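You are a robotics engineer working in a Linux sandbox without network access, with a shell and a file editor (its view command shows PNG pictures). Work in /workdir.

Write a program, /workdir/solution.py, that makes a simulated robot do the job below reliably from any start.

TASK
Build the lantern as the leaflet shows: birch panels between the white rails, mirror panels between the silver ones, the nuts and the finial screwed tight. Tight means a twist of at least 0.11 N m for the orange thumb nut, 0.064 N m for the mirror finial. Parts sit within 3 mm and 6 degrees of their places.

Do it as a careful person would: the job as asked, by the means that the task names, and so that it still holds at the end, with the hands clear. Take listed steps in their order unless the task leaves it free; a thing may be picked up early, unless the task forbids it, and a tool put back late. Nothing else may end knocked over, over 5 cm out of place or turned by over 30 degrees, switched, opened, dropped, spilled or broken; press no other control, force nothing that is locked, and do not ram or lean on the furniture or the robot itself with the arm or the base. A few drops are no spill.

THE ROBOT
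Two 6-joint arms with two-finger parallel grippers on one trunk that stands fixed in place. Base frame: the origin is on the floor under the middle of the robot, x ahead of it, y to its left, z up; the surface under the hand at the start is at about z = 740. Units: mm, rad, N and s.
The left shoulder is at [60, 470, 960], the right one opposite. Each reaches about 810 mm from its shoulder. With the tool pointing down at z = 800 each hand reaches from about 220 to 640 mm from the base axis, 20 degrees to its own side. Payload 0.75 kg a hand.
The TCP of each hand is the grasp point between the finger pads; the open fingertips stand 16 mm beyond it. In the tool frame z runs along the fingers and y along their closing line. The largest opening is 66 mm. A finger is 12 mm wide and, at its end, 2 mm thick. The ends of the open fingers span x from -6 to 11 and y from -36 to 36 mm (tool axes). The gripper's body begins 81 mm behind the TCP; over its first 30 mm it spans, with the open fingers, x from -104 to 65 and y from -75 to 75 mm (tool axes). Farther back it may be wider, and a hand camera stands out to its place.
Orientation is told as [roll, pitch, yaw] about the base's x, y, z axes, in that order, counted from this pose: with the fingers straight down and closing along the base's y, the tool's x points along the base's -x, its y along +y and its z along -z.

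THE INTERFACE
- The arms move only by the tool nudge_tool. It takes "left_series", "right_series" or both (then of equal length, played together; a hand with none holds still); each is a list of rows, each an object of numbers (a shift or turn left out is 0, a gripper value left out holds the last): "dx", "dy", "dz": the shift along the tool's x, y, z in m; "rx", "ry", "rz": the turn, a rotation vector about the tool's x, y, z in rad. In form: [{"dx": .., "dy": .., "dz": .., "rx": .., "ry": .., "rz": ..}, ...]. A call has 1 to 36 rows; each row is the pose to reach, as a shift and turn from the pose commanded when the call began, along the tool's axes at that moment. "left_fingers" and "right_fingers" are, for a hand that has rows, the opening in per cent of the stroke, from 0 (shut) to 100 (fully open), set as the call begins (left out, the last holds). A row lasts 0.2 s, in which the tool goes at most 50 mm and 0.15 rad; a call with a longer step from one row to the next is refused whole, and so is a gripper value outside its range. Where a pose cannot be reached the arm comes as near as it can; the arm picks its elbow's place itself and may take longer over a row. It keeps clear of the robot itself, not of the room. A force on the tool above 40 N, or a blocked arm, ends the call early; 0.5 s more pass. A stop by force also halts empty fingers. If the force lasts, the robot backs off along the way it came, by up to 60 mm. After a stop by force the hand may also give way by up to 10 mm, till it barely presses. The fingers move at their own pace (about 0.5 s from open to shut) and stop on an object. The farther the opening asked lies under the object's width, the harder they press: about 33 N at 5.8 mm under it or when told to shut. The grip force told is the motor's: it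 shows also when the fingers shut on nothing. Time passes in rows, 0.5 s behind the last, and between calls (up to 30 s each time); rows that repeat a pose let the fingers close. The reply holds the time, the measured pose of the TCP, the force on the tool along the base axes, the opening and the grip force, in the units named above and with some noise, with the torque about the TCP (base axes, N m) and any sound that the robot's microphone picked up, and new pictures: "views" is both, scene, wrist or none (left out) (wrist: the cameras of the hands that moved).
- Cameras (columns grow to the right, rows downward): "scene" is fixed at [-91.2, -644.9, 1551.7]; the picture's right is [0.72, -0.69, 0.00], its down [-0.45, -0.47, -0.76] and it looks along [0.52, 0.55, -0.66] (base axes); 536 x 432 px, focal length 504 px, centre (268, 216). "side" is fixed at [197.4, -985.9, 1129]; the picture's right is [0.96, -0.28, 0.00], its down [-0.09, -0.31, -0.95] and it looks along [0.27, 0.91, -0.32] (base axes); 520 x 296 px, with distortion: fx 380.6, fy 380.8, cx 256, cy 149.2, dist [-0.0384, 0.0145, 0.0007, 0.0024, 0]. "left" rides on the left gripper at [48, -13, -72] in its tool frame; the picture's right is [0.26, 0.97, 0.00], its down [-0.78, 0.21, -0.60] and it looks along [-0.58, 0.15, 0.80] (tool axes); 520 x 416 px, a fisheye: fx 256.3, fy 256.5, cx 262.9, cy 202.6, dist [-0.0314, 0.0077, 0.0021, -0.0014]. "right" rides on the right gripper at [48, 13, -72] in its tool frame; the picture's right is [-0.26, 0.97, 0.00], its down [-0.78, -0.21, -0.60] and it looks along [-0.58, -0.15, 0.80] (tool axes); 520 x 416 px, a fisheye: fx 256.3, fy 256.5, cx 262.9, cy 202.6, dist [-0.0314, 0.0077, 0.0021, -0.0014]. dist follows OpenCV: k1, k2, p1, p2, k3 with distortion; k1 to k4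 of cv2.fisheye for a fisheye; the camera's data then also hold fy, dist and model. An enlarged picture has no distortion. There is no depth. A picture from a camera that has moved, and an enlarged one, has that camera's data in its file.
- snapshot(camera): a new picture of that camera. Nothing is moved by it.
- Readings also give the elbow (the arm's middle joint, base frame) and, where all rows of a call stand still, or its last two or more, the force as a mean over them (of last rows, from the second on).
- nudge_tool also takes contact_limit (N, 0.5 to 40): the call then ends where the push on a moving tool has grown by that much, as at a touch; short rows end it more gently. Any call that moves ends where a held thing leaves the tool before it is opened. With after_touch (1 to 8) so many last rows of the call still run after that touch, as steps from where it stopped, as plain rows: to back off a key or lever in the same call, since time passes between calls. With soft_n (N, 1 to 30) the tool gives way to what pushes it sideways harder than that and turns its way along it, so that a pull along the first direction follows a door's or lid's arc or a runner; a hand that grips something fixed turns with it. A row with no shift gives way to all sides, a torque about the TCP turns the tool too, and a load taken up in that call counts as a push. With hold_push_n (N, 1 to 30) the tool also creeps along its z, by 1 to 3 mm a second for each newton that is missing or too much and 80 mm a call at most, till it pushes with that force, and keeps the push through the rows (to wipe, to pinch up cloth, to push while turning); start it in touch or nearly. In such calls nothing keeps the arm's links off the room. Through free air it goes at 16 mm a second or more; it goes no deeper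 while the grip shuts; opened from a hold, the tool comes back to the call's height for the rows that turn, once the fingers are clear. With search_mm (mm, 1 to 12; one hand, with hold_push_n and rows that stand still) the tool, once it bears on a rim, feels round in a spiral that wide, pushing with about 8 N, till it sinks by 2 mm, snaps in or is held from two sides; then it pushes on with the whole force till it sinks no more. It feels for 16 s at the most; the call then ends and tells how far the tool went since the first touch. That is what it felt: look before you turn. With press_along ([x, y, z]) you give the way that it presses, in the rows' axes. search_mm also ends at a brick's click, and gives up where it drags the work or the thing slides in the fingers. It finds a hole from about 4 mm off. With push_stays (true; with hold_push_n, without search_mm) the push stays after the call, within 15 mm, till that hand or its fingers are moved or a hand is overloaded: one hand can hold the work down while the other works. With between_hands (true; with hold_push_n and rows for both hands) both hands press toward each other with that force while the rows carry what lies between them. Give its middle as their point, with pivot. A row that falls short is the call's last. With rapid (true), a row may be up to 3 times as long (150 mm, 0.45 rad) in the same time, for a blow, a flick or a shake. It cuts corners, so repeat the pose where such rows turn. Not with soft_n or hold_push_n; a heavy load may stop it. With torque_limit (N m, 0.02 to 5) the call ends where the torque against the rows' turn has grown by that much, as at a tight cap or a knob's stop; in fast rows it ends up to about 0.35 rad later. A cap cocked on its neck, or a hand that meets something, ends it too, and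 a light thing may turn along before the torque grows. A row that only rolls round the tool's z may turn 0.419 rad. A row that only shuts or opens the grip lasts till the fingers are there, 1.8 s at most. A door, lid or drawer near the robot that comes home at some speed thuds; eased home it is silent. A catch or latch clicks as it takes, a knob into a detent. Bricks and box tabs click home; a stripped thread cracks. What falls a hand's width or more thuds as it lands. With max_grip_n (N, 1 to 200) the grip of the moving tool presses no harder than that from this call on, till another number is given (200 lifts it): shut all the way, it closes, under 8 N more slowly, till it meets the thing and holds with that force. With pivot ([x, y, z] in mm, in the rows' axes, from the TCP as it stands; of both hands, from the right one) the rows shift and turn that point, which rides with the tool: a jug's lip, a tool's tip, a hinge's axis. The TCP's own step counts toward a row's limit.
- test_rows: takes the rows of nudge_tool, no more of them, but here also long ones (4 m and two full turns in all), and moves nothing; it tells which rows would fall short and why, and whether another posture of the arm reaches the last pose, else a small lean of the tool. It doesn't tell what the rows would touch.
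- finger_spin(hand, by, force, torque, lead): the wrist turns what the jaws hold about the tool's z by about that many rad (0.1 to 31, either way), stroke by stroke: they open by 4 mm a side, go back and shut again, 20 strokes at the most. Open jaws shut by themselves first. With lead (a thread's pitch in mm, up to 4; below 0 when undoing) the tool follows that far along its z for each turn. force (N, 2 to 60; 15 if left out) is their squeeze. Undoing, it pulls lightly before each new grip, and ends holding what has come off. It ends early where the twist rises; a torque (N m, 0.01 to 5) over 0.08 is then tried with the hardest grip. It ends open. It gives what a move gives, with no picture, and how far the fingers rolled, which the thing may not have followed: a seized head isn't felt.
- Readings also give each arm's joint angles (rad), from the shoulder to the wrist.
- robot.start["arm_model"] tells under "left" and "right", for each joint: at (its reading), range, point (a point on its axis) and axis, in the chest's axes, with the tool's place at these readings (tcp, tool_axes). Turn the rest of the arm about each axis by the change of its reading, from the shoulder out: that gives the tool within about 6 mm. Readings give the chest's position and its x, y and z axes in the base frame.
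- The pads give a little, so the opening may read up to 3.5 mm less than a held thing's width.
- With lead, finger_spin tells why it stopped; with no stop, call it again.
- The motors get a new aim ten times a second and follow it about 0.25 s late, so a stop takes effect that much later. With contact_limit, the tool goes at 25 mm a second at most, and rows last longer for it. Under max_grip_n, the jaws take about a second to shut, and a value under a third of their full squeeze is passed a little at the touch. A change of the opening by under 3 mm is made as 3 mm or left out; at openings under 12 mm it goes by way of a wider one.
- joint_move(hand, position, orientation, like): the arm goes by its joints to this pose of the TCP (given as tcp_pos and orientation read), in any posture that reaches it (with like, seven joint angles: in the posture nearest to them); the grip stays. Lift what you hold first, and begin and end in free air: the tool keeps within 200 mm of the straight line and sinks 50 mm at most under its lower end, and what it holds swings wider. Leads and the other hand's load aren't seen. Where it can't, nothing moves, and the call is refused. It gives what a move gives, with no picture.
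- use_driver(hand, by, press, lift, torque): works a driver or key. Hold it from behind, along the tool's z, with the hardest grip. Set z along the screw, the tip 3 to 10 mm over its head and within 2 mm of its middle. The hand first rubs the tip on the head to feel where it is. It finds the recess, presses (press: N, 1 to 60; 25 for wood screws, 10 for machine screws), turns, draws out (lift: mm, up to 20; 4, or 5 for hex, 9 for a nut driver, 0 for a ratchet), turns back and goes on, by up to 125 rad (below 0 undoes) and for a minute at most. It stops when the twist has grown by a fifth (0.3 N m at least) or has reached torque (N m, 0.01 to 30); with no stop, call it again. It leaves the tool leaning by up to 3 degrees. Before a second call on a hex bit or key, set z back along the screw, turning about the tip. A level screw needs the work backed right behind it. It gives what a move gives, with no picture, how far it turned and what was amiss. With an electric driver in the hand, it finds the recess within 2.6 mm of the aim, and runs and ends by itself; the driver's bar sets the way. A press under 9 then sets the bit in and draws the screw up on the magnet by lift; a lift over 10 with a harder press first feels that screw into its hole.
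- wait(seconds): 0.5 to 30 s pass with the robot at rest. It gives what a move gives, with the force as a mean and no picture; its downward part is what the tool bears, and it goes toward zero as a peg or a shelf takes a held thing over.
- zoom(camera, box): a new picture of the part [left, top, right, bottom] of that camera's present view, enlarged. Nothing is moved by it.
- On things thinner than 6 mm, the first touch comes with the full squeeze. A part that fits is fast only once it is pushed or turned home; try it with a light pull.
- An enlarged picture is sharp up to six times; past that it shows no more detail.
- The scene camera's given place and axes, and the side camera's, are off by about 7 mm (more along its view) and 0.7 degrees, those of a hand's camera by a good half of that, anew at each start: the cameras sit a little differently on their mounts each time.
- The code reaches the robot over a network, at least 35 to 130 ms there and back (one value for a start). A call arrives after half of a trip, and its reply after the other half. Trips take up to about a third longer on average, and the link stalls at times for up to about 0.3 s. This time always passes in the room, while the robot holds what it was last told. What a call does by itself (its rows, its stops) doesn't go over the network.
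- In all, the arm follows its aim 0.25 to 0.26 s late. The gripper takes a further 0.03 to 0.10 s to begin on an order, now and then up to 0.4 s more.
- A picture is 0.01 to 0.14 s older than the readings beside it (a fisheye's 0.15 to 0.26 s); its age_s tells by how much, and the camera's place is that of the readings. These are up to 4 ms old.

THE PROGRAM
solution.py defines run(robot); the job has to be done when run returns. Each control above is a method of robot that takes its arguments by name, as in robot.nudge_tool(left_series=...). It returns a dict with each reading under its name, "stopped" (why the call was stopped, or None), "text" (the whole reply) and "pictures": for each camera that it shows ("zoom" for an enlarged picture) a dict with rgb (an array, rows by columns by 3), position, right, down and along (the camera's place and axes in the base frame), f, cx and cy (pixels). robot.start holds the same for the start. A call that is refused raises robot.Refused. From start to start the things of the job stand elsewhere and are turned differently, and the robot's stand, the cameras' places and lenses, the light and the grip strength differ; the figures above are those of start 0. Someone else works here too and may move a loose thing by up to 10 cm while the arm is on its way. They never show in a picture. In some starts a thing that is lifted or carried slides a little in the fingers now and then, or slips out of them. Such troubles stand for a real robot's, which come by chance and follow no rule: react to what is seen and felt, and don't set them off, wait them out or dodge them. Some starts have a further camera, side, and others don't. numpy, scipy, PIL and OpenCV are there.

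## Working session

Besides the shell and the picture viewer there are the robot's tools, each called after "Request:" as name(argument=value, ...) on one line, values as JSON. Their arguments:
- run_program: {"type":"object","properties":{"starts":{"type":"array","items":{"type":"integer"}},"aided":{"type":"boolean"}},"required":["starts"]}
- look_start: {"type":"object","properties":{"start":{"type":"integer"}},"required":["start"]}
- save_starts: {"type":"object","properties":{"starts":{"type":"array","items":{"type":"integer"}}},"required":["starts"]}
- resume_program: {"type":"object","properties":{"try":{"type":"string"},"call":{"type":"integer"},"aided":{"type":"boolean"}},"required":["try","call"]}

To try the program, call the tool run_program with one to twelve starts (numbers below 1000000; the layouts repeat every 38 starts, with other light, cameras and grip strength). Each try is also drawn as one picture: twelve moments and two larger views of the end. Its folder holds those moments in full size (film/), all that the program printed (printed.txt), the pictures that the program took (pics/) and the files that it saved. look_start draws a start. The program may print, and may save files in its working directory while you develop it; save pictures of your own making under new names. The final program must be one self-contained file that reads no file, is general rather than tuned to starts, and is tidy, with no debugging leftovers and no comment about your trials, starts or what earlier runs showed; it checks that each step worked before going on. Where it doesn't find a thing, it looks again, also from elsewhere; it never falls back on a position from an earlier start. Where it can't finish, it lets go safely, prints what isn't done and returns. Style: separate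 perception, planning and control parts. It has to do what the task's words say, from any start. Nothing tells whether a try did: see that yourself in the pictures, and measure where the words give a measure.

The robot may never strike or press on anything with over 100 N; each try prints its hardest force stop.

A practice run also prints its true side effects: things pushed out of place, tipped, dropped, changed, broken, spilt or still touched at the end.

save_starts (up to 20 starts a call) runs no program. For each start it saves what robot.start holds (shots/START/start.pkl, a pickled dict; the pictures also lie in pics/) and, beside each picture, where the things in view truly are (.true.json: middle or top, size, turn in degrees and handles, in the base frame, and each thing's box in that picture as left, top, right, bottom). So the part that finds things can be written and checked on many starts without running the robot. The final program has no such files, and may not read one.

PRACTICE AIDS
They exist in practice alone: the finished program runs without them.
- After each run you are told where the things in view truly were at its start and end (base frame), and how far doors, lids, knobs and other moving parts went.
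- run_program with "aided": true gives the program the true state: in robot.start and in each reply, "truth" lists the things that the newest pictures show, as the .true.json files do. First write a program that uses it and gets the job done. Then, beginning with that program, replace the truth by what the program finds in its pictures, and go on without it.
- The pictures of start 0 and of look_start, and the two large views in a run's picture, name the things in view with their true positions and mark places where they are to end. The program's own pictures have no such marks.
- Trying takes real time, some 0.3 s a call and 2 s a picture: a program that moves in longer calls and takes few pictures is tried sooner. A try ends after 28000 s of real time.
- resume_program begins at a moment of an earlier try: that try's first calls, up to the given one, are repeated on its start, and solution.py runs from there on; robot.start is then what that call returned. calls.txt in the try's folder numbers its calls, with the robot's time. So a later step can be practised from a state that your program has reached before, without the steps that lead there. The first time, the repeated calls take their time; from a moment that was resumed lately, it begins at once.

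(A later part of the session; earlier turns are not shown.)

```bash
cd /workdir && cat src/d_kit.py
```

```text
# ======================================================================
# Models: the kit
#
# A part's axes have their origin in the middle of its underside. The base's
# are the world's: side k faces k * 60 degrees, and rod k stands 30 degrees
# further on. The even rods are the long, threaded ones.
# ======================================================================

SCALE = 1.008
PLATE_RADIUS, PLATE_TOP = 83. * SCALE, 14.
RAILS = np.array([(49.59, 53.37), (58.52, 62.32)]) * SCALE
SLOT = RAILS.mean()
RAIL_HALF, RAIL_TOP = 20.97 * SCALE, 14 + 11.5 * SCALE
RING, RING_TOP = np.array([21.98, 25.9]) * SCALE, 14 + 8.73 * SCALE
ROD_CIRCLE, ROD_RADIUS = 64.61 * SCALE, 3.
ROD_TOPS = (14 + 111.2 * SCALE, 14 + 50.46 * SCALE) * 3
RODS = corners(6, ROD_CIRCLE, 0., 30 * DEG)


class Model:
    """A thing's shape: convex bodies, lasting edges, and upright cylinders whose outlines show."""

    def __init__(self, hulls, edges, cylinders=()):
        self.solids = Solids.of(hulls) if hulls else None
        self.skin = np.vstack([surface(h) for h in hulls]) if hulls else None
        self.lasting, self.cylinders = np.vstack(edges), cylinders

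    def edges(self, eye):
        return np.vstack([self.lasting] + [flanks(eye, **cylinder) for cylinder in self.cylinders])


class Assembly:
    """Things at their poses, as one model."""

    def __init__(self, things):
        self.things, self.solids = things, Solids.join([thing.solids for thing in things])

    def edges(self, eye):
        return np.vstack([moved(thing.kind.edges(apply(inverse(thing.pose), eye)), thing.pose) for thing in self.things])


def rail_hulls(side):
    return [apply(turn_z(side * 60 * DEG), box(rail, (-RAIL_HALF, RAIL_HALF), (PLATE_TOP, RAIL_TOP)))
            for rail in RAILS]


def rod_outline(rod, low=PLATE_TOP + 12, high=None):
    return dict(radius=ROD_RADIUS, low=low, high=high or ROD_TOPS[rod] - 2, centre=RODS[rod, :2], step=6.)


def base_model(rods):
    hulls = [prism(6, PLATE_RADIUS, 0, PLATE_TOP, 30 * DEG), prism(12, RING[1], PLATE_TOP, RING_TOP)]
    edges = [circle(-RING[0], RING_TOP, 1, 36), circle(RING[1], RING_TOP, 1, 36),
             polygon(corners(6, PLATE_RADIUS, PLATE_TOP, 30 * DEG), step=6.)]
    for side in range(6):
        hulls += rail_hulls(side)
        for near, far in RAILS:
            top = np.array([(near, -RAIL_HALF), (far, -RAIL_HALF), (far, RAIL_HALF), (near, RAIL_HALF)])
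            edges.append(moved(polygon(np.c_[top, [RAIL_TOP] * 4], 1, 5.), turn_z(side * 60 * DEG)))
        if rods:
            hulls.append(prism(6, ROD_RADIUS, PLATE_TOP, ROD_TOPS[side]) + RODS[side])
    return Model(hulls, edges, [rod_outline(rod) for rod in range(6) if rods])


BASE, BARE_BASE = base_model(rods=True), base_model(rods=False)

Grasp = namedtuple("Grasp", "tool width cost")
# A way for a part to rest on a level top: its pose there, the outline by which it is searched for,
# and how many turns about the vertical leave it alike (0: any).
Rest = namedtuple("Rest", "pose outline folds")
# The turn from where a thread catches to where it is tight, the twist that it needs, and the grip for it.
Thread = namedtuple("Thread", "pitch turn twist grip")


class Kind(Model):
    """A kind of part: its shape, the turns about its axis that leave it alike, and how to hold it.

    Its first edges, and the others at their height, are its outline as it stands. A part that may
    topple has the sizes of its body along x, y and z, and one that `flips` is alike at both ends.
    """

    def __init__(self, name, shape, folds, grasps, body=None, flips=False, thread=None):
        super().__init__(*shape)
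        self.name, self.folds, self.thread = name, folds, thread
        self.grasps = sorted(grasps, key=lambda grasp: grasp.cost)
        self.height, self.radius = self.skin[:, 2].max(), np.hypot(*self.skin[:, :2].T).max()
        self.turns = [turn_z(2 * np.pi * k / (folds or 24)) for k in range(folds or 24)]
        self.rests = [Rest(np.eye(4), self.lasting[self.lasting[:, 2] == self.lasting[0, 2]], folds)]
        if body:
            thick, wide, long = body
            outline = polygon(rectangle(long / 2, wide / 2, thick if folds else thick / 2))
            self.rests.append(Rest(shift(z=thick / 2) @ turn_y(np.pi / 2) @ shift(z=-long / 2), outline, 1 + flips))
        ends = [np.eye(4), shift(z=self.height) @ turn_y(np.pi)][:1 + flips]
        self.lying_turns = [end @ turn_z(half) for end in ends for half in (0, np.pi)]


def grasps_at(point, width, azimuths=(0,), tilts=range(0, 71, 10), floor=1.5, cost=0.):
    """Grasps with the pads at a point, or as much higher as keeps the fingertips over a floor."""
    for azimuth, tilt, roll in itertools.product(azimuths, tilts, (0, 180)):
        tool = shift(*point) @ lean(azimuth * DEG, tilt * DEG, roll * DEG) @ shift(*-PAD)
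        lift = max(0., floor - apply(tool, FINGER.points)[:, 2].min())
        yield Grasp(shift(z=lift) @ tool, width, cost + abs(tilt - 15) / 30 + (tilt / 55) ** 4 + roll / 150)


def rectangle(x, y, z):
    return np.array([(-x, -y, z), (x, -y, z), (x, y, z), (-x, y, z)], float)


def uprights(points, low, high, step):
    return [line((x, y, low), (x, y, high), (x, y, 0), 0, step) for x, y, _ in points]


def candle_kind():
    radius, top = 22., 52.4
    shape = ([prism(24, radius, 0, top), prism(6, 5.5, top, 74)], [circle(radius, top, 0, 36), circle(radius, 0, 0, 36)],
             [dict(radius=radius, low=2, high=top - 2)])
    grasps = [*grasps_at((0, 0, 36), 2 * radius), *grasps_at((0, 0, 45), 2 * radius, cost=0.5)]
    return Kind("candle", shape, 0, grasps, (2 * radius, 2 * radius, top))


def post_kind():
    radius, top = 8., 94.
    shape = ([prism(16, radius, 0, top)], [circle(radius, top, 1), circle(-3.2, top, 1, 16), circle(radius, 0)],
             [dict(radius=radius, low=2, high=top - 2)])
    grasps = [*grasps_at((0, 0, 70), 2 * radius), *grasps_at((0, 0, 82), 2 * radius, cost=0.8)]
    return Kind("post", shape, 0, grasps, (2 * radius, 2 * radius, top), flips=True)


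def panel_kind(name):
    """A panel is held by its faces, the nearer its corner the less gladly; lying flat, by its edges."""
    thick, half, top = 2.45, 22.9, 93.
    edges = [polygon(rectangle(thick, half, top), 1), polygon(rectangle(thick, half, 0))]
    edges += uprights(rectangle(thick, half, 0), 0, top, 4.)
    spots = ((0, 75, 0., range(0, 41, 10)), (0, 82, 0.6, range(0, 51, 10)), (12, 82, 1.2, range(0, 51, 10)),
             (0, 89, 2., range(40, 66, 5)), (12, 89, 2.5, range(40, 66, 5)))
    grasps = [grasp for way in (1, -1) for along, z, cost, tilts in spots
              for grasp in grasps_at((0, way * along, z), 2 * thick, (90 * way,), tilts, cost=cost)]
    for grasp in grasps_at((0, 0, 62), 2 * half, tilts=(55, 65, 75)):
        grasps.append(grasp._replace(tool=shift(x=thick - apply(grasp.tool, FINGER.points)[:, 0].max()) @ grasp.tool))
    shape = [box((-thick, thick), (-half, half), (0, top))], edges
    return Kind(name, shape, 2, grasps, (2 * thick, 2 * half, top), flips=True)


def frame_kind():
    top = 8.2
    outer, inner = corners(6, 83.2, 0, 30 * DEG), corners(6, 43.9, 0, 30 * DEG)
    hulls = [np.vstack([ring[[k - 1, k]] + [0, 0, z] for ring in (outer, inner) for z in (0, top)]) for k in range(6)]
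    edges = [polygon(ring + [0, 0, z], step=5., hole=ring is inner) for ring in (outer, inner) for z in (top, 0)]
    edges += [moved(circle(-3.8, top, 0, 12), shift(*rod)) for rod in RODS[::2]]
    grasps = [grasp for side in (0, 60) for grasp in
              grasps_at(apply(turn_z(side * DEG), (55, 0, 0)), 34., (side + 90, side - 90), range(0, 51, 10), 1.2)]
    return Kind("frame", (hulls, edges), 3, grasps)


def roof_kind():
    eaves, ridge = corners(6, 52.1, 8.5, 30 * DEG), corners(6, 13.9, 28.6, 30 * DEG)
    knob, knob_top = 11.8, 39.8
    hulls = [np.vstack([eaves, eaves - [0, 0, 3], ridge]), prism(6, 43., 0, 5.5, 30 * DEG),
             prism(16, knob, 28.6, knob_top), prism(6, 3., knob_top, 48.5)]
    edges = [polygon(eaves, step=5.), circle(knob, knob_top)]
    edges += [line(low, high, np.cross((0, 0, 1), low), 0, 5.) for low, high in zip(eaves, ridge)]
    return Kind("roof", (hulls, edges, [dict(radius=knob, low=30, high=39)]), 6,
                grasps_at((0, 0, 0), 2 * knob, (0, 15, 30, 45), floor=30.))


def nut_kind():
    radius, top = 10.75, 14.5
    shape = ([np.vstack([prism(24, radius, 0, top), corners(12, 4.5, 20.5)])],
             [circle(radius, top, 0, 36), circle(radius, 0, 0, 36)], [dict(radius=radius, low=1, high=top - 1, step=2.)])
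    return Kind("nut", shape, 0, grasps_at((0, 0, 0), 21., floor=2.), (2 * radius, 2 * radius, top),
                thread=Thread(1., 2145 * DEG, 0.11, FULL_GRIP))


def finial_kind():
    half, top = 12.2, 23.
    edges = [polygon(rectangle(half, half, top)), polygon(rectangle(10.8, 10.8, top - 0.01), 1, hole=True),
             polygon(rectangle(12, 12, 0))] + uprights(rectangle(12, 12, 0), 0, top, 3.)
    return Kind("finial", ([box((-half, half), (-half, half), (0, top))], edges), 4, grasps_at((0, 0, 9), 24., floor=3.),
                thread=Thread(0.8, 2145 * DEG, 0.064, 12.))


CANDLE, POST, FRAME, ROOF, NUT, FINIAL = (make() for make in
                                          (candle_kind, post_kind, frame_kind, roof_kind, nut_kind, finial_kind))
BIRCH, MIRROR = panel_kind("birch panel"), panel_kind("mirror panel")
PANELS = (BIRCH, MIRROR)
HOLDER = Model([box((-11, 11), (-24, 24), (0, 13))], [polygon(rectangle(11, 24, 13))])
KIT = {CANDLE: 1, POST: 6, BIRCH: 3, MIRROR: 3, FRAME: 1, NUT: 3, ROOF: 1, FINIAL: 1}

FLOOR = 15.8
POST_TOP = FLOOR + 94.8
FRAME_TOP = POST_TOP + 8.5
ROOF_FOOT = FRAME_TOP - 5.5
KNOB_TOP, STUD_TOP = ROOF_FOOT + 39.8, ROOF_FOOT + 48.5

# A place for a part: its pose there, the turns that do as well, and the way out as steps aside (along
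# the part's x) and up. If something takes the part in, `mouth` is the height of the part's underside
# where the two first meet. `skews` are the angles by which a hand may stand askew there, and `drops`
# the heights from which the part may slide the rest of the way by itself. `on` is the kind of part
# that carries the place, if that isn't the base.
Place = namedtuple("Place", "kind pose turns way mouth skews drops on", defaults=[None, (0.,), (0.,), None])


def seat(kind, pose, mouth, over=24., on=None):
    return Place(kind, pose, NUT.turns if kind.thread else kind.turns, [(0, mouth - pose[2, 3] + over)], mouth, on=on)


def slot(kind, side):
    """A panel comes down beside the two posts and then goes in between them."""
    over = RAIL_TOP - FLOOR + 8
    return Place(kind, turn_z(side * 60 * DEG) @ shift(SLOT, 0, FLOOR), kind.turns,
                 [(0, over), (15, over), (15, POST_TOP - FLOOR + 16)], RAIL_TOP, drops=(0., 3., 6.))


def leaflet(white_sides):
    """The leaflet's steps in their order, each a list of places."""
    return [[seat(CANDLE, shift(z=FLOOR), RING_TOP, over=55.)],
            [seat(POST, shift(*RODS[rod, :2], FLOOR), ROD_TOPS[rod]) for rod in range(6)],
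            [slot(BIRCH, side) for side in range(6) if side in white_sides],
            [slot(MIRROR, side) for side in range(6) if side not in white_sides],
            [seat(FRAME, shift(z=POST_TOP), ROD_TOPS[0])],
            [seat(NUT, shift(*RODS[rod, :2], FRAME_TOP), ROD_TOPS[rod]) for rod in (0, 2, 4)],
            [seat(ROOF, shift(z=ROOF_FOOT), FRAME_TOP, over=32., on=FRAME)],
            [seat(FINIAL, shift(z=KNOB_TOP), STUD_TOP, on=ROOF)]]
```

```bash
cd /workdir && cat src/e_vision.py src/f_calibration.py
```

```text
# ======================================================================
# Perception: pictures, and fitting a model's edges to them
# ======================================================================

class View:
    """A picture with its camera's pose, that pose's covariance and what may hide things in it."""

    FISHEYE_EDGE = 1.03

    def __init__(self, picture, pose=None, cov=None, blockers=None):
        self.rgb = cv2.GaussianBlur(picture["rgb"].astype(np.float32), (0, 0), 0.7)
        self.focal = np.array([picture["f"], picture.get("fy", picture["f"])])
        self.centre = np.array([picture["cx"], picture["cy"]]) - 0.5
        self.bend = picture["dist"] if picture.get("model") == "fisheye" else None
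        self.pose, self.cov, self.blockers = pose, cov, blockers

    @property
    def eye(self):
        return self.pose[:3, 3]

    def among(self, *solids):
        """The same view with more that may hide things."""
        view = copy.copy(self)
        view.blockers = Solids.join([self.blockers, *solids])
        return view

    def pixels(self, local):
        """Where points given in the camera's axes lie in the picture."""
        if self.bend is None:
            return local[..., :2] / np.maximum(local[..., 2:], 1e-3) * self.focal + self.centre
        radius = np.maximum(np.hypot(local[..., 0], local[..., 1]), 1e-9)
        angle = np.arctan2(radius, local[..., 2])
        bent = angle * np.polyval([*self.bend[3::-1], 1.], angle ** 2)
        return local[..., :2] * (bent / radius)[..., None] * self.focal + self.centre

    def covers(self, pixels, margin=4):
        size = np.array(self.rgb.shape[1::-1])
        inside = ((pixels > margin) & (pixels < size - 1 - margin)).all(-1)
        if self.bend is not None:
            inside &= np.linalg.norm((pixels - self.centre) / self.focal, axis=-1) < self.FISHEYE_EDGE
        return inside

    def sample(self, pixels):
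        pixels = np.clip(pixels, -9, 9999).astype(np.float32)
        return cv2.remap(self.rgb, pixels[..., 0], pixels[..., 1], cv2.INTER_LINEAR,
                         borderMode=cv2.BORDER_REPLICATE)

    def sees(self, points):
        seen = self.covers(self.pixels(apply(inverse(self.pose), points)))
        if self.blockers is not None and seen.any():
            seen[seen] = ~self.blockers.hide(self.eye, points[seen])
        return seen

    def colours(self, points):
        """The colours at those of the points that are in sight."""
        points = points[self.sees(points)]
        if not len(points):
            return np.zeros((0, 3))
        return self.sample(self.pixels(apply(inverse(self.pose), points))[None])[0]


class Trace:
    """How strong an edge there is along the normal of each of a model's edge points."""

    STEP = 0.5

    def __init__(self, view, pose, edges, cov, least=2.):
        to_camera = inverse(view.pose) @ pose
        local, turn = apply(to_camera, edges[:, :3]), to_camera[:3, :3]
        self.pixels = view.pixels(local)
        rates = np.stack([view.pixels(local + 0.01 * axis) - self.pixels for axis in turn.T], 2) / 0.01
        along = np.einsum("nij,nj->ni", rates, edges[:, 3:6])
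        along /= np.linalg.norm(along, axis=1, keepdims=True) + 1e-9
        normal = along[:, ::-1] * [1, -1]
        normal *= np.where(np.einsum("ni,nij,nj->n", normal, rates, edges[:, 6:9]) < 0, -1, 1)[:, None]
        slope = np.einsum("ni,nij->nj", normal, rates)
        self.normal = normal
        self.jacobian = np.c_[slope, np.cross(edges[:, :3], slope)]
        self.scale = np.median(np.linalg.norm(slope, axis=1))
        deviation = np.sqrt(np.einsum("ni,ij,nj->n", self.jacobian, cov, self.jacobian))
        self.reach = float(np.clip(3 * np.percentile(deviation, 90), least, 60))
        steps = np.arange(-np.ceil(self.reach) - 1.5, np.ceil(self.reach) + 1.6, self.STEP)
        spots = self.pixels[:, None] + steps[:, None] * normal[:, None]
        colours = sum(view.sample(spots + aside * along[:, None]) for aside in (-1.5, 0, 1.5)) / 3
        drop, shade = colours[:, :-2] - colours[:, 2:], edges[:, 9:]
        contrast = np.where(shade == 0, np.sqrt((drop ** 2).mean(2)), drop @ np.float32([.5, .3, .2]) * shade)
        brightness = colours[:, 1:-1].mean(2)
        self.strength = np.maximum(contrast, 0) * np.sqrt(150 / (brightness + 30))
        self.offsets = steps[1:-1]

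    def appeal(self, blur):
        """Between 0 and 1 for each point and offset: is there an edge about here?"""
        score = self.strength ** 2 / (self.strength ** 2 + 7. ** 2)
        width = max(1, int(blur / self.STEP))
        score = gaussian_filter1d(maximum_filter(score, (1, width)), blur / self.STEP / 2, axis=1)
        return score - score.mean(1, keepdims=True)

    def nearest(self):
        """The offset and the weight of the most likely edge for each point."""
        left, middle, right = self.strength[:, :-2], self.strength[:, 1:-1], self.strength[:, 2:]
        peaks = (middle >= left) & (middle > right) & (middle > 2.5)
        offsets = self.offsets[1:-1]
        score = np.where(peaks, np.sqrt(middle) * np.exp(-0.5 * (offsets / (0.7 * self.reach)) ** 2), 0)
        best = np.arange(len(score)), score.argmax(1)
        curve = np.minimum(left[best] - 2 * middle[best] + right[best], -1e-6)
        offset = offsets[best[1]] + np.clip(0.5 * (left[best] - right[best]) / curve, -1, 1) * self.STEP
        return offset, np.where(score[best] > 0, np.minimum(middle[best] / 12, 1), 0)


Fit = namedtuple("Fit", "pose cov information match count")


def visible_edges(model, pose, view):
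    eye = apply(inverse(pose), view.eye)
    edges = model.edges(eye)
    if model.solids is not None:
        edges = edges[~model.solids.grown(-0.4).hide(eye, edges[:, :3])]
    return edges[view.sees(apply(pose, edges[:, :3]))]


def best_twist(traces, cov):
    """The twist under which the edges are best met, by a sampling search that narrows down."""
    random = np.random.default_rng(0)
    prior = np.linalg.inv(cov)
    mean, scatter = np.zeros(6), cov * 1.5
    for share in (5, 7, 10, 14, 20):
        twists = mean + random.standard_normal((500, 6)) @ np.linalg.cholesky(scatter).T
        twists[0] = mean
        score = -0.5 * np.einsum("ni,ij,nj->n", twists, prior, twists)
        for trace in traces:
            appeal = trace.appeal(max(1.5, trace.reach / share))
            columns = np.rint((trace.jacobian @ twists.T - trace.offsets[0]) / trace.STEP).astype(int)
            columns = np.clip(columns, 0, appeal.shape[1] - 1)
            score += 0.4 * np.take_along_axis(appeal, columns, 1).sum(0)
        best = twists[np.argsort(-score)[:25]]
        mean, scatter = best[:8].mean(0), np.cov(best.T) * 1.3 + scatter * 0.08
    return mean


def fit(model, guess, cov, views):
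    """The pose near a guess at which a model's edges lie best on the views' edges.

    Each view's camera may be off by its own covariance. The result also tells the share of
    the edge points in sight that met an edge, and how many there were.
    """
    prior = np.linalg.inv(cov)
    shown = [(view, visible_edges(model, guess, view)) for view in views]
    shown = [(view, edges) for view, edges in shown if len(edges) >= 6]
    if not shown:
        return Fit(guess, cov, np.zeros((6, 6)), 0., 0)
    doubts = [carry(inverse(guess) @ view.pose, view.cov) + spread(1e-3, 1e-4) for view, _ in shown]
    traces = [Trace(view, guess, edges, cov + doubt, 4.) for (view, edges), doubt in zip(shown, doubts)]
    pose = guess @ from_twist(best_twist(traces, cov))
    widest = max(trace.reach for trace in traces)
    own = [np.zeros(6) for _ in shown]
    for round_, reach in enumerate((np.clip(widest / 5, 3.5, 8), 3.5, 2.5, 2.)):
        if round_ in (0, 2):
            sights = [visible_edges(model, pose, view) for view, _ in shown]
        found = []
        for index, (view, _) in enumerate(shown):
            if len(sights[index]):
                trace = Trace(view, pose @ from_twist(own[index]), sights[index], np.zeros((6, 6)), reach)
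                offset, weight = trace.nearest()
                found.append((index, trace, offset + trace.jacobian @ own[index], weight))
        step, away = np.zeros(6), to_twist(inverse(guess) @ pose)
        for tolerance in (reach / 2, reach / 3, reach / 4):
            information, pull, couplings = np.zeros((6, 6)), np.zeros(6), []
            for index, trace, offset, weight in found:
                noise = max(tolerance, 0.5, 0.12 * trace.scale)
                rest = offset - trace.jacobian @ (step + own[index])
                weighted = trace.jacobian.T * (0.3 * weight / noise ** 2 / (1 + (rest / noise) ** 2 / 2) ** 2)
                hessian, gradient = weighted @ trace.jacobian, weighted @ offset
                gain = np.linalg.inv(hessian + np.linalg.inv(doubts[index]))
                information += hessian - hessian @ gain @ hessian
                pull += gradient - hessian @ gain @ gradient
                couplings.append((index, gain @ gradient, gain @ hessian))
            step = np.linalg.solve(information + prior, pull - prior @ away)
            for index, alone, shared in couplings:
                own[index] = alone - shared @ step
        pose = pose @ from_twist(step)
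    met = [(weight > 0.25) & (np.abs(offset - trace.jacobian @ (step + own[index])) < max(0.9, 0.25 * trace.scale))
           for index, trace, offset, weight in found]
    met = np.concatenate(met) if met else np.zeros(1)
    information = (information + information.T) / 2
    return Fit(pose, np.linalg.inv(information + prior), information, met.mean(), len(met))


# ======================================================================
# Perception: where the hands and their cameras truly are
# ======================================================================

class Calibration:
    """Links the joints' readings to the world, whose axes are those of the lantern's base.

    For each arm it holds the readings' offsets, how far the links sag under their weight and
    how the camera sits; and it holds where the base stands. All follow by least squares from
    pictures of the base and of the fingers.
    """

    SAG = np.array([0., -0.8e-3, 0., 0., 0., 0.])
    ARM_DOUBT = np.r_[[0.06] * 6, 1e-5, 1e-3, 1.5e-3, 4e-3, 4e-3, 1e-5, [5.] * 3, [0.5 * DEG] * 3]
    BASE_DOUBT = np.array([60., 60., 4., 10 * DEG])
    JOINT_NOISE = 0.8e-3

    def __init__(self, base):
        arm = np.r_[np.zeros(6), self.SAG, np.zeros(6)]
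        self.start = np.r_[arm, arm, base[:3, 3], heading(base[:2, 0])]
        self.prior = np.diag(np.r_[self.ARM_DOUBT, self.ARM_DOUBT, self.BASE_DOUBT] ** -2.)
        self.base_sights, self.finger_sights = [], []
        self._adopt(self.start.copy(), np.linalg.inv(self.prior))

    def _adopt(self, values, cov):
        self.values, self.cov = values, cov
        self.root = inverse(shift(*values[36:39]) @ turn_z(values[39]))
        self.mount = {side: camera_mount(side) @ from_twist(values[self._slots(side)][12:]) for side in SIDES}

    @staticmethod
    def _slots(side):
        return slice(0, 18) if side == "left" else slice(18, 36)

    def _error(self, side, q):
        values = self.values[self._slots(side)]
        return values[:6] + values[6:12] * weight_torques(side, q)

    def tool(self, side, q):
        return self.root @ forward(side, q + self._error(side, q))

    def camera(self, side, q):
        return self.tool(side, q) @ self.mount[side]

    def shoulder(self, side):
        return apply(self.root, SHOULDER[side])

    def readings(self, side, tool):
        """The joints' readings with which the tool truly is at a pose; None if there are none."""
        true = backward(side, inverse(self.root) @ tool)
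        if true is None:
            return None
        return true - self._error(side, true - self.values[self._slots(side)][:6])

    def _linearised(self, side, q):
        """The camera's pose, how its twist follows the values, and the noise of that twist."""
        camera = self.camera(side, q)
        joints = adjoint(inverse(self.mount[side])) @ jacobian(side, q + self._error(side, q))
        slopes = np.zeros((6, len(self.values)))
        slopes[:, self._slots(side)] = np.c_[joints, joints * weight_torques(side, q), np.eye(6)]
        to_camera = adjoint(inverse(camera))
        slopes[:, 36:39] = -to_camera[:, :3] @ self.root[:3, :3]
        slopes[:, 39] = -to_camera[:, 5]
        return camera, slopes, joints @ joints.T * self.JOINT_NOISE ** 2 + spread(0.15, 0.03)

    def camera_cov(self, side, q):
        _, slopes, noise = self._linearised(side, q)
        return slopes @ self.cov @ slopes.T + noise

    def saw_base(self, side, q, camera, information):
        """Takes in a camera's pose in the world, with the information of its twist."""
        self.base_sights.append((side, q, camera, information))
        self.solve()

    def saw_fingers(self, side, mount, information):
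        self.finger_sights.append((side, mount, information))
        self.solve()

    def solve(self):
        for _ in range(6):
            hessian, gradient = self.prior.copy(), self.prior @ (self.start - self.values)
            terms = []
            for side, q, seen, information in self.base_sights:
                camera, slopes, noise = self._linearised(side, q)
                terms.append((to_twist(inverse(camera) @ seen), slopes, information, noise))
            for side, seen, information in self.finger_sights:
                slopes = np.zeros((6, len(self.values)))
                slopes[:, self._slots(side)][:, 12:] = np.eye(6)
                terms.append((to_twist(inverse(self.mount[side]) @ seen), slopes, information, spread(0.1, 0.1)))
            for miss, slopes, information, noise in terms:
                weight = np.linalg.solve(np.eye(6) + information @ noise, information)
                unexplained = np.linalg.solve(np.eye(6) + weight @ slopes @ self.cov @ slopes.T, weight)
                weight = weight / (1 + miss @ unexplained @ miss / 30)
                hessian += slopes.T @ weight @ slopes
                gradient += slopes.T @ weight @ miss
            step = np.linalg.solve(hessian, gradient)
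            self._adopt(self.values + step, np.linalg.inv(hessian))
            if step @ hessian @ step < 4:
                break
```

```bash
cd /workdir && cat src/g_finding.py src/h_world.py
```

```text
# ======================================================================
# Perception: finding things
# ======================================================================

def overhead(view, height, xs, ys):
    """A view redrawn as a map of a level plane, x along the rows, and where that map is valid."""
    size = len(ys), len(xs)
    xs, ys = (cv2.resize(axis[None], (len(axis) // 4, 1))[0] for axis in (xs, ys))
    points = np.stack(np.broadcast_arrays(xs[:, None], ys[None, :], float(height)), -1)
    pixels = view.pixels(apply(inverse(view.pose), points))
    seen = view.sees(points.reshape(-1, 3)).reshape(points.shape[:2])
    return view.sample(cv2.resize(pixels, size)), cv2.resize(cv2.erode(seen.astype(np.uint8), None), size) > 0


def base_candidates(view, level):
    """Poses at which the base's bright rails and ring seem to lie, the likeliest first."""
    step = 1.5
    grid = np.arange(-300, 300, step)
    xs, ys = grid + view.eye[0], grid + view.eye[1]
    colours, valid = overhead(view, level + RAIL_TOP, xs, ys)
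    ridges = cv2.morphologyEx(colours.min(2), cv2.MORPH_TOPHAT, np.ones((7, 7), np.uint8)) * valid
    ridges = cv2.GaussianBlur(np.sqrt(ridges), (0, 0), 1.)
    mean, square = (cv2.blur(image, (97, 97))[48:-48, 48:-48] for image in (ridges, ridges ** 2))
    contrast = np.sqrt(np.maximum(square - mean ** 2, 0) + 1)
    x, y = np.mgrid[-48:49, -48:49] * step
    found = []
    for scale, yaw in itertools.product((0.88, 0.94, 1., 1.06, 1.12), np.arange(-30, 30, 6) * DEG):
        radius, angle = np.hypot(x, y) / scale, (np.arctan2(y, x) - yaw + 30 * DEG) % (60 * DEG) - 30 * DEG
        out, along = radius * np.cos(angle), np.abs(radius * np.sin(angle))
        shape = (radius > RING[0]) & (radius < RING[1])
        for near, far in RAILS:
            shape |= (out > near) & (out < far) & (along < RAIL_HALF)
        shape = cv2.GaussianBlur(shape.astype(np.float32), (0, 0), 1.)
        scores = cv2.matchTemplate(ridges, shape / shape.std(), cv2.TM_CCOEFF) / contrast
        row, column = np.unravel_index(scores.argmax(), scores.shape)
        middle = np.array([xs[row + 48], ys[column + 48], level + RAIL_TOP])
        found.append((scores.max(), shift(*view.eye + (middle - view.eye) / scale - [0, 0, RAIL_TOP]) @ turn_z(yaw)))
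    return [pose for _, pose in sorted(found, key=lambda entry: -entry[0])[:4]]


def find_base(view, level):
    """The base's pose in a view whose camera pose is only roughly known; None if it isn't seen."""
    fits = [fit(BARE_BASE, pose, spread((2, 2, 8), (5, 5, 3)), [view]) for pose in base_candidates(view, level)]
    best = max(fits, key=lambda result: result.match * result.count)
    best = fit(BARE_BASE, best.pose, spread((1, 1, 4), 2), [view])
    return best.pose if best.match > 0.5 and best.count > 150 else None


def long_rods_swapped(views):
    """Whether the long rods stand where the model has the short ones."""
    evidence = np.zeros(2)
    for view, rod in itertools.product(views, range(6)):
        edges = flanks(view.eye, **rod_outline(rod, ROD_TOPS[1] + 6, ROD_TOPS[0] - 2))
        edges = edges[view.sees(edges[:, :3])]
        if len(edges):
            appeal = Trace(view, np.eye(4), edges, np.zeros((6, 6)), 8.).appeal(2.)
            evidence[rod % 2] += appeal[:, appeal.shape[1] // 2].sum()
    return evidence[1] > evidence[0]


def white_sides(views):
    """The three sides with white rails: their flanks are light, the silver ones mirror the dark plate."""
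    shades = [[], []]
    for view, side in itertools.product(views, range(6)):
        eye = apply(turn_z(-side * 60 * DEG), view.eye)
        face, out = (RAILS[1, 1], 1) if eye[0] > SLOT else (RAILS[0, 0], -1)
        if abs(eye[0] - face) > 0.3 * eye[2]:
            spots = box([face + 0.5 * out], np.linspace(-15, 15, 7), [(PLATE_TOP + RAIL_TOP) / 2])
            shades[side % 2] += list(view.colours(apply(turn_z(side * 60 * DEG), spots)).mean(1))
    return list(range(int(np.median(shades[1]) > np.median(shades[0])), 6, 2))


def find_mount(side, pictures):
    """How a hand's camera sits, from the open fingers' outline in several of its pictures."""
    still = dict(pictures[0], rgb=np.mean([picture["rgb"] for picture in pictures], axis=0))
    view = View(still, camera_mount(side), np.zeros((6, 6)))
    outline = Model([], [finger_edges(STROKE)])
    fits = [fit(outline, shift(z=depth), spread((4, 3, 3), 0.5), [view]) for depth in (-9, -3, 3, 9)]
    best = fit(outline, max(fits, key=lambda result: result.match).pose, spread(1.5, 0.5), [view])
    if best.match < 0.6:
        return None
    mount = inverse(best.pose) @ view.pose
    return mount, adjoint(mount).T @ best.information @ adjoint(mount)


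def edge_maps(views, height, xs, ys):
    """The edges at a height, as the views agree on them: maps of their direction and of twice it."""
    maps, cover = np.zeros((4, len(xs), len(ys)), np.float32), 0.3
    for view in views:
        colours, valid = overhead(view, height, xs, ys)
        along_x, along_y = (cv2.Sobel(np.sqrt(colours), cv2.CV_32F, *order) / 10 for order in ((0, 1), (1, 0)))
        steepness = (view.eye[2] - height) / np.sqrt((xs[:, None] - view.eye[0]) ** 2 + (ys - view.eye[1]) ** 2 + 1e4)
        weight = (valid * np.minimum(steepness, 1.5) ** 2).astype(np.float32)
        xx, yy, xy = (np.einsum("ijk,ijk->ij", *pair) for pair in
                      ((along_x, along_x), (along_y, along_y), (along_x, along_y)))
        size = xx + yy + 0.25
        maps[:2] += np.array([along_x @ [1, 1, 1], along_y @ [1, 1, 1]]) * (weight / np.sqrt(3 * size))
        maps[2:] += np.array([xx - yy, 2 * xy]) * (weight / size)
        cover = cover + weight
    return maps / cover


def outline_scores(maps, outline, step):
    """How well an outline lies on the maps' edges with its origin at each spot."""
    half = int(np.abs(outline[:, :2]).max() / step) + 2
    cells = np.rint(outline[:, :2] / step).astype(int).T + half
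    outward, shade = np.arctan2(outline[:, 7], outline[:, 6]), outline[:, 9]
    wanted = np.array([-shade * np.cos(outward), -shade * np.sin(outward),
                       (shade == 0) * np.cos(2 * outward), (shade == 0) * np.sin(2 * outward)])
    kernels = np.zeros((4, 2 * half + 1, 2 * half + 1), np.float32)
    np.add.at(kernels, (slice(None), *cells), wanted / len(outline))
    return sum(cv2.filter2D(plane, -1, kernel, borderType=cv2.BORDER_CONSTANT)
               for plane, kernel in zip(maps, kernels) if kernel.any())


def candidates(kind, views, region, count):
    """Poses within the bounds of some points at which a part may stand, with scores, the best first."""
    step = 1.25 if kind.radius < 40 else 2.
    xs, ys = (np.arange(low - kind.radius, high + kind.radius, step)
              for low, high in zip(region.min(0)[:2], region.max(0)[:2]))
    maps = edge_maps(views, kind.outline[0, 2], xs, ys)
    best, best_yaw = np.full(maps.shape[1:], -1., np.float32), np.zeros(maps.shape[1:], np.float32)
    for yaw in np.arange(0, 2 * np.pi / kind.folds, 2 * step / kind.radius) if kind.folds else [0.]:
        scores = outline_scores(maps, moved(kind.outline, turn_z(yaw)), step)
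        best_yaw[scores > best] = yaw
        best = np.maximum(best, scores)
    cells = zip(*np.nonzero((best == maximum_filter(best, 17)) & (best > 0.2)))
    return [(best[row, column], shift(xs[row], ys[column]) @ turn_z(best_yaw[row, column]))
            for row, column in sorted(cells, key=lambda cell: -best[cell])[:count]]


def fit_standing(kind, guess, views, doubt):
    """Fits a part that stands on the mat, within about `doubt` mm of a guess."""
    turn = doubt / kind.radius / DEG if kind.folds else 0.01
    return fit(kind, guess, spread((doubt, doubt, 0.6), (0.3, 0.3, turn)), views)


def find_parts(kind, views, region, count):
    """Likely poses of parts of a kind, each with a merit between 0 and 2."""
    found = []
    for score, pose in candidates(kind, views, region, 3 * count + 3):
        rim = apply(pose, kind.outline[:, :3])
        near = sorted(views, key=lambda view: np.linalg.norm(view.eye - rim[0]))
        near = list(itertools.islice((view for view in near if view.sees(rim).mean() > 0.7), 3))
        result = fit_standing(kind, pose, near, 1.5)
        if result.match > 0.42:
            found.append((score + result.match, result.pose))
    return found


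def whiteness(panel, views):
    """The share of a panel's faces that looks white: much of a birch panel's, little of a mirror's."""
    shares = []
    for view in views:
        eye = apply(inverse(panel), view.eye)
        spots = box([2.5 * np.sign(eye[0])], np.linspace(-18, 18, 7), np.linspace(30, 85, 8))
        colours = view.colours(apply(panel, spots))
        if abs(eye[0]) > 0.12 * np.linalg.norm(eye) and len(colours) > 20:
            shares.append(((colours.min(1) > 0.8 * colours.max(1)) & (colours.min(1) > 70)).mean())
    return np.median(shares) if shares else 0.3


def find_things(views, region, wanted, known):
    """The parts that stand in a region, as pairs of kind and pose: at most the wanted numbers.

    They are taken by their merit, and none may run into another or into the known solids.
    """
    counts = Counter()
    for kind, count in wanted.items():
        counts[BIRCH if kind in PANELS else kind] += count
    found = [(merit, kind, pose) for kind, count in counts.items() for merit, pose in find_parts(kind, views, region, count)]
    things, left = [], Counter(wanted)
    for merit, kind, pose in sorted(found, key=lambda entry: -entry[0]):
        if kind in PANELS and whiteness(pose, views) < 0.6:
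            kind = MIRROR
        pose = levelled(pose, 0.)
        note("found", kind.name, merit, pose[:2, 3], left[kind], known.distance(apply(pose, kind.skin)).min())
        if merit > 0.95 and left[kind] > 0 and known.distance(apply(pose, kind.skin)).min() > -1:
            things.append((kind, pose))
            known = Solids.join([known, Solids.of([apply(pose, kind.skin)])])
            left[kind] -= 1
    return things


def fit_seen(kind, guess, cov, view):
    """Fits a part as one camera sees it: the camera's own error goes into the part's pose."""
    exact = copy.copy(view)
    exact.cov = spread(0.05, 0.02)
    return fit(kind, guess, cov + carry(inverse(guess) @ view.pose, view.cov), [exact])


# ======================================================================
# Planning: what stands where, and free ways through it
# ======================================================================

class Trouble(Exception):
    """A step didn't work."""


class Blocked(Trouble):
    """An arm has no free way."""


class Lost(Trouble):
    """A part isn't where it was thought to be."""

    def __init__(self, thing, text):
        super().__init__(text)
        self.thing = thing


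class Thing:
    """Something on the table. A part is `placed` once it is where it belongs."""

    def __init__(self, kind, pose, placed=False):
        self.kind, self.pose, self.placed = kind, pose, placed

    @property
    def skin(self):
        return apply(self.pose, self.kind.skin)

    @property
    def solids(self):
        return self.kind.solids.at(self.pose)


Load = namedtuple("Load", "thing in_hand width")
Hand = namedtuple("Hand", "side q opening load")


class World:
    """The things on the table, and how much room they and the other arm leave a hand."""

    LEAFLET_FOOT, LEAFLET_LEAN = 205., 0.3
    ARM_RADIUS = 40.
    CLUTTER, OVER_ALL = 14., 140.
    MAT_NEAR = -160.

    def __init__(self, calibration):
        self.calibration = calibration
        self.things = [Thing(BASE, np.eye(4), placed=True)]

    def from_robot(self, ahead, aside, up):
        """A point given from the middle of the base along the robot's axes."""
        return self.calibration.root[:3, :3] @ (ahead, aside, up)

    def loose(self, kind):
        return [thing for thing in self.things if thing.kind is kind and not thing.placed]

    def solids(self, without=()):
        return Solids.join([thing.solids for thing in self.things if thing not in without])

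    def arm_points(self, hand):
        """Points on a hand and what it holds, and points along the middle of its arm."""
        tool = self.calibration.tool(hand.side, hand.q)
        joints = apply(self.calibration.root, chain(hand.side, hand.q)[1])
        skin = [apply(tool, hand_skin(hand.side, hand.opening))]
        if hand.load:
            skin.append(apply(tool @ hand.load.in_hand, hand.load.thing.kind.skin))
        return np.vstack(skin), np.vstack([np.linspace(joints[1], joints[2], 8), np.linspace(joints[2], joints[3], 10)])

    def room(self, side, others=(), without=()):
        return Room(self, side, others, without)


class Room:
    """Tells for one hand how far it, and what it holds, would be from everything else."""

    FAR = 30.
    PALM_MARGIN, OTHER_ARM_MARGIN = 5., 20.

    def __init__(self, world, side, others, without):
        self.world, self.side, self.calibration = world, side, world.calibration
        self.points = np.vstack([thing.skin for thing in world.things if thing not in without])
        self.others = [world.arm_points(hand) for hand in others]
        self.ahead = self.calibration.root[:3, 0]

    def readings(self, tool):
        """The joints' readings for a pose of the tool; None unless they are well within range."""
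        q = self.calibration.readings(self.side, tool)
        return q if q is not None and (q > JOINT_LOW).all() and (q < JOINT_HIGH).all() else None

    def _distance(self, solids, points):
        low, high = solids.points.min(0) - self.FAR, solids.points.max(0) + self.FAR
        points = points[((points > low) & (points < high)).all(1)]
        return solids.distance(points).min() if len(points) else self.FAR

    def clearance(self, tool, opening, load=None, low=False):
        """The least gap round the hand at a pose. If `low`, the fingers may come down to the mat."""
        palm, front = PALM[self.side].grown(self.PALM_MARGIN).at(tool), fingers(opening).at(tool)
        if load:
            front = Solids.join([front, load.thing.kind.solids.at(tool @ load.in_hand)])
        solids = Solids.join([palm, front])
        behind = solids.points @ self.ahead - World.LEAFLET_LEAN * solids.points[:, 2]
        gaps = [self.FAR, palm.points[:, 2].min() - World.CLUTTER, World.LEAFLET_FOOT - behind.max(),
                self._distance(solids, self.points)]
        if not low:
            gaps.append(front.points[:, 2].min() - World.CLUTTER)
        return min(gaps + self._gaps_to_others(solids))

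    def _gaps_to_others(self, solids):
        return [gap_ for skin, links in self.others for gap_ in
                (solids.distance(links).min() - World.ARM_RADIUS - self.OTHER_ARM_MARGIN,
                 self._distance(solids.grown(self.OTHER_ARM_MARGIN / 2), skin))]

    def crowded(self, tool):
        """Whether the other arm would be too near with the hand at a pose."""
        return min(self._gaps_to_others(hand_solids(self.side, STROKE).at(tool))) < 15

    def climb(self, q, opening, load):
        """Postures straight up from one, till the hand and its load are over all or the reach ends."""
        tool = self.calibration.tool(self.side, q)
        lowest = self.world.arm_points(Hand(self.side, q, opening, load))[0][:, 2].min()
        path = [q]
        for rise in np.arange(15, World.OVER_ALL - lowest + 15, 15):
            higher = self.readings(shift(z=rise) @ tool)
            if higher is None or np.abs(higher - path[-1]).max() > 0.2:
                break
            path.append(higher)
        return path

    def route(self, start, end, opening, load=None, margin=18.):
        """A way between two postures: straight up, across in joint space, and straight down.

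        The middle is lifted at the shoulder where it has to be.
        """
        def gap_at(q):
            return self.clearance(self.calibration.tool(self.side, q), opening, load)

        def free(a, b):
            size, done = np.abs(b - a) @ LEVERS, 0.
            gap_a, gap_b = (gap_at(q) if any(q is end for end in ends) else margin + 2 for q in (a, b))
            while done < size:
                room = gap_at(a + (b - a) * done / size)
                if room < min(margin, gap_a - 2 + 0.1 * done, gap_b - 2 + 0.1 * (size - done)):
                    return False
                done += max(12., 1.3 * room)
            return True

        def exits(q):
            path = self.climb(q, opening, load)
            least = min(margin, gap_at(q)) - 2
            path = path[:1] + list(itertools.takewhile(lambda higher: gap_at(higher) > least, path[1:]))
            return [path, path[:1]] if len(path) > 1 else [path]

        ends = [start, end]
        if np.abs(end - start) @ LEVERS < 150 and free(start, end):
            return [end]
        lifts = (0., 0.12, 0.25, 0.4, 0.6)
        for up, down in itertools.product(exits(start), exits(end)):
            ends = [up[-1], down[-1]]
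            for extra in sorted(itertools.product(lifts, lifts), key=sum):
                a, b = (q - [0, lift, 0, 0, 0, 0] if lift else q for q, lift in zip(ends, extra))
                if free(a, b) and free(ends[0], a) and free(b, ends[1]):
                    return up[1:] + [a, b] + down[::-1]
        return None


def camera_aimed(side, target, distance, orientation):
    """The tool's pose at which the camera has a target well clear of the fingers."""
    ray = np.array([-0.29, -0.12 * SIGN[side], 0.95])
    return shift(*target) @ orientation @ shift(*-(camera_mount(side)[:3, 3] + distance * ray))


def bearing_from(room, target):
    """The azimuth in which a hand's shoulder has a place."""
    return heading(np.asarray(target) - room.calibration.shoulder(room.side))


def look_posture(room, target, distance, swing=0., tilt=0., roll=0.):
    """A free posture for looking at a place, as near as may be to the one wished for; or None."""
    changes = itertools.product((0, 25, -25, 50, -50), (0, 8, -8, 16, 24, 32, 40, 50), (0, 40, 90))
    for aside, lower, back in sorted(changes, key=lambda c: abs(c[0]) / 2 + abs(c[1]) + c[2] / 4):
        orientation = lean(bearing_from(room, target) + swing + aside * DEG, tilt + lower * DEG, roll)
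        tool = camera_aimed(room.side, target, distance + back, orientation)
        q = room.readings(tool)
        if q is not None and room.clearance(tool, STROKE) > 20:
            return q
    return None


def watch_posture(room, points, blockers, across):
    """A free posture whose camera has the points well in sight, looking across another line of sight."""
    target, options = points.mean(0), []
    for swing, tilt, distance in itertools.product(range(-60, 61, 20), (15, 30, 42, 52), (190, 230, 290)):
        tool = camera_aimed(room.side, target, distance, lean(bearing_from(room, target) + swing * DEG, tilt * DEG))
        q = room.readings(tool)
        if q is not None:
            options.append((watch_merit(tool @ camera_mount(room.side), points, blockers, across) - abs(swing) / 200,
                            tool, q))
    for merit, tool, q in sorted(options, key=lambda option: -option[0]):
        if room.clearance(tool, STROKE) > 18:
            return merit, q
    return None


def watch_merit(camera, points, blockers, across):
    ray = points.mean(0) - camera[:3, 3]
    distance = np.linalg.norm(ray)
    return 4 * (~blockers.hide(camera[:3, 3], points)).mean() - 1.5 * (ray @ across / distance) ** 2 - distance / 200
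```

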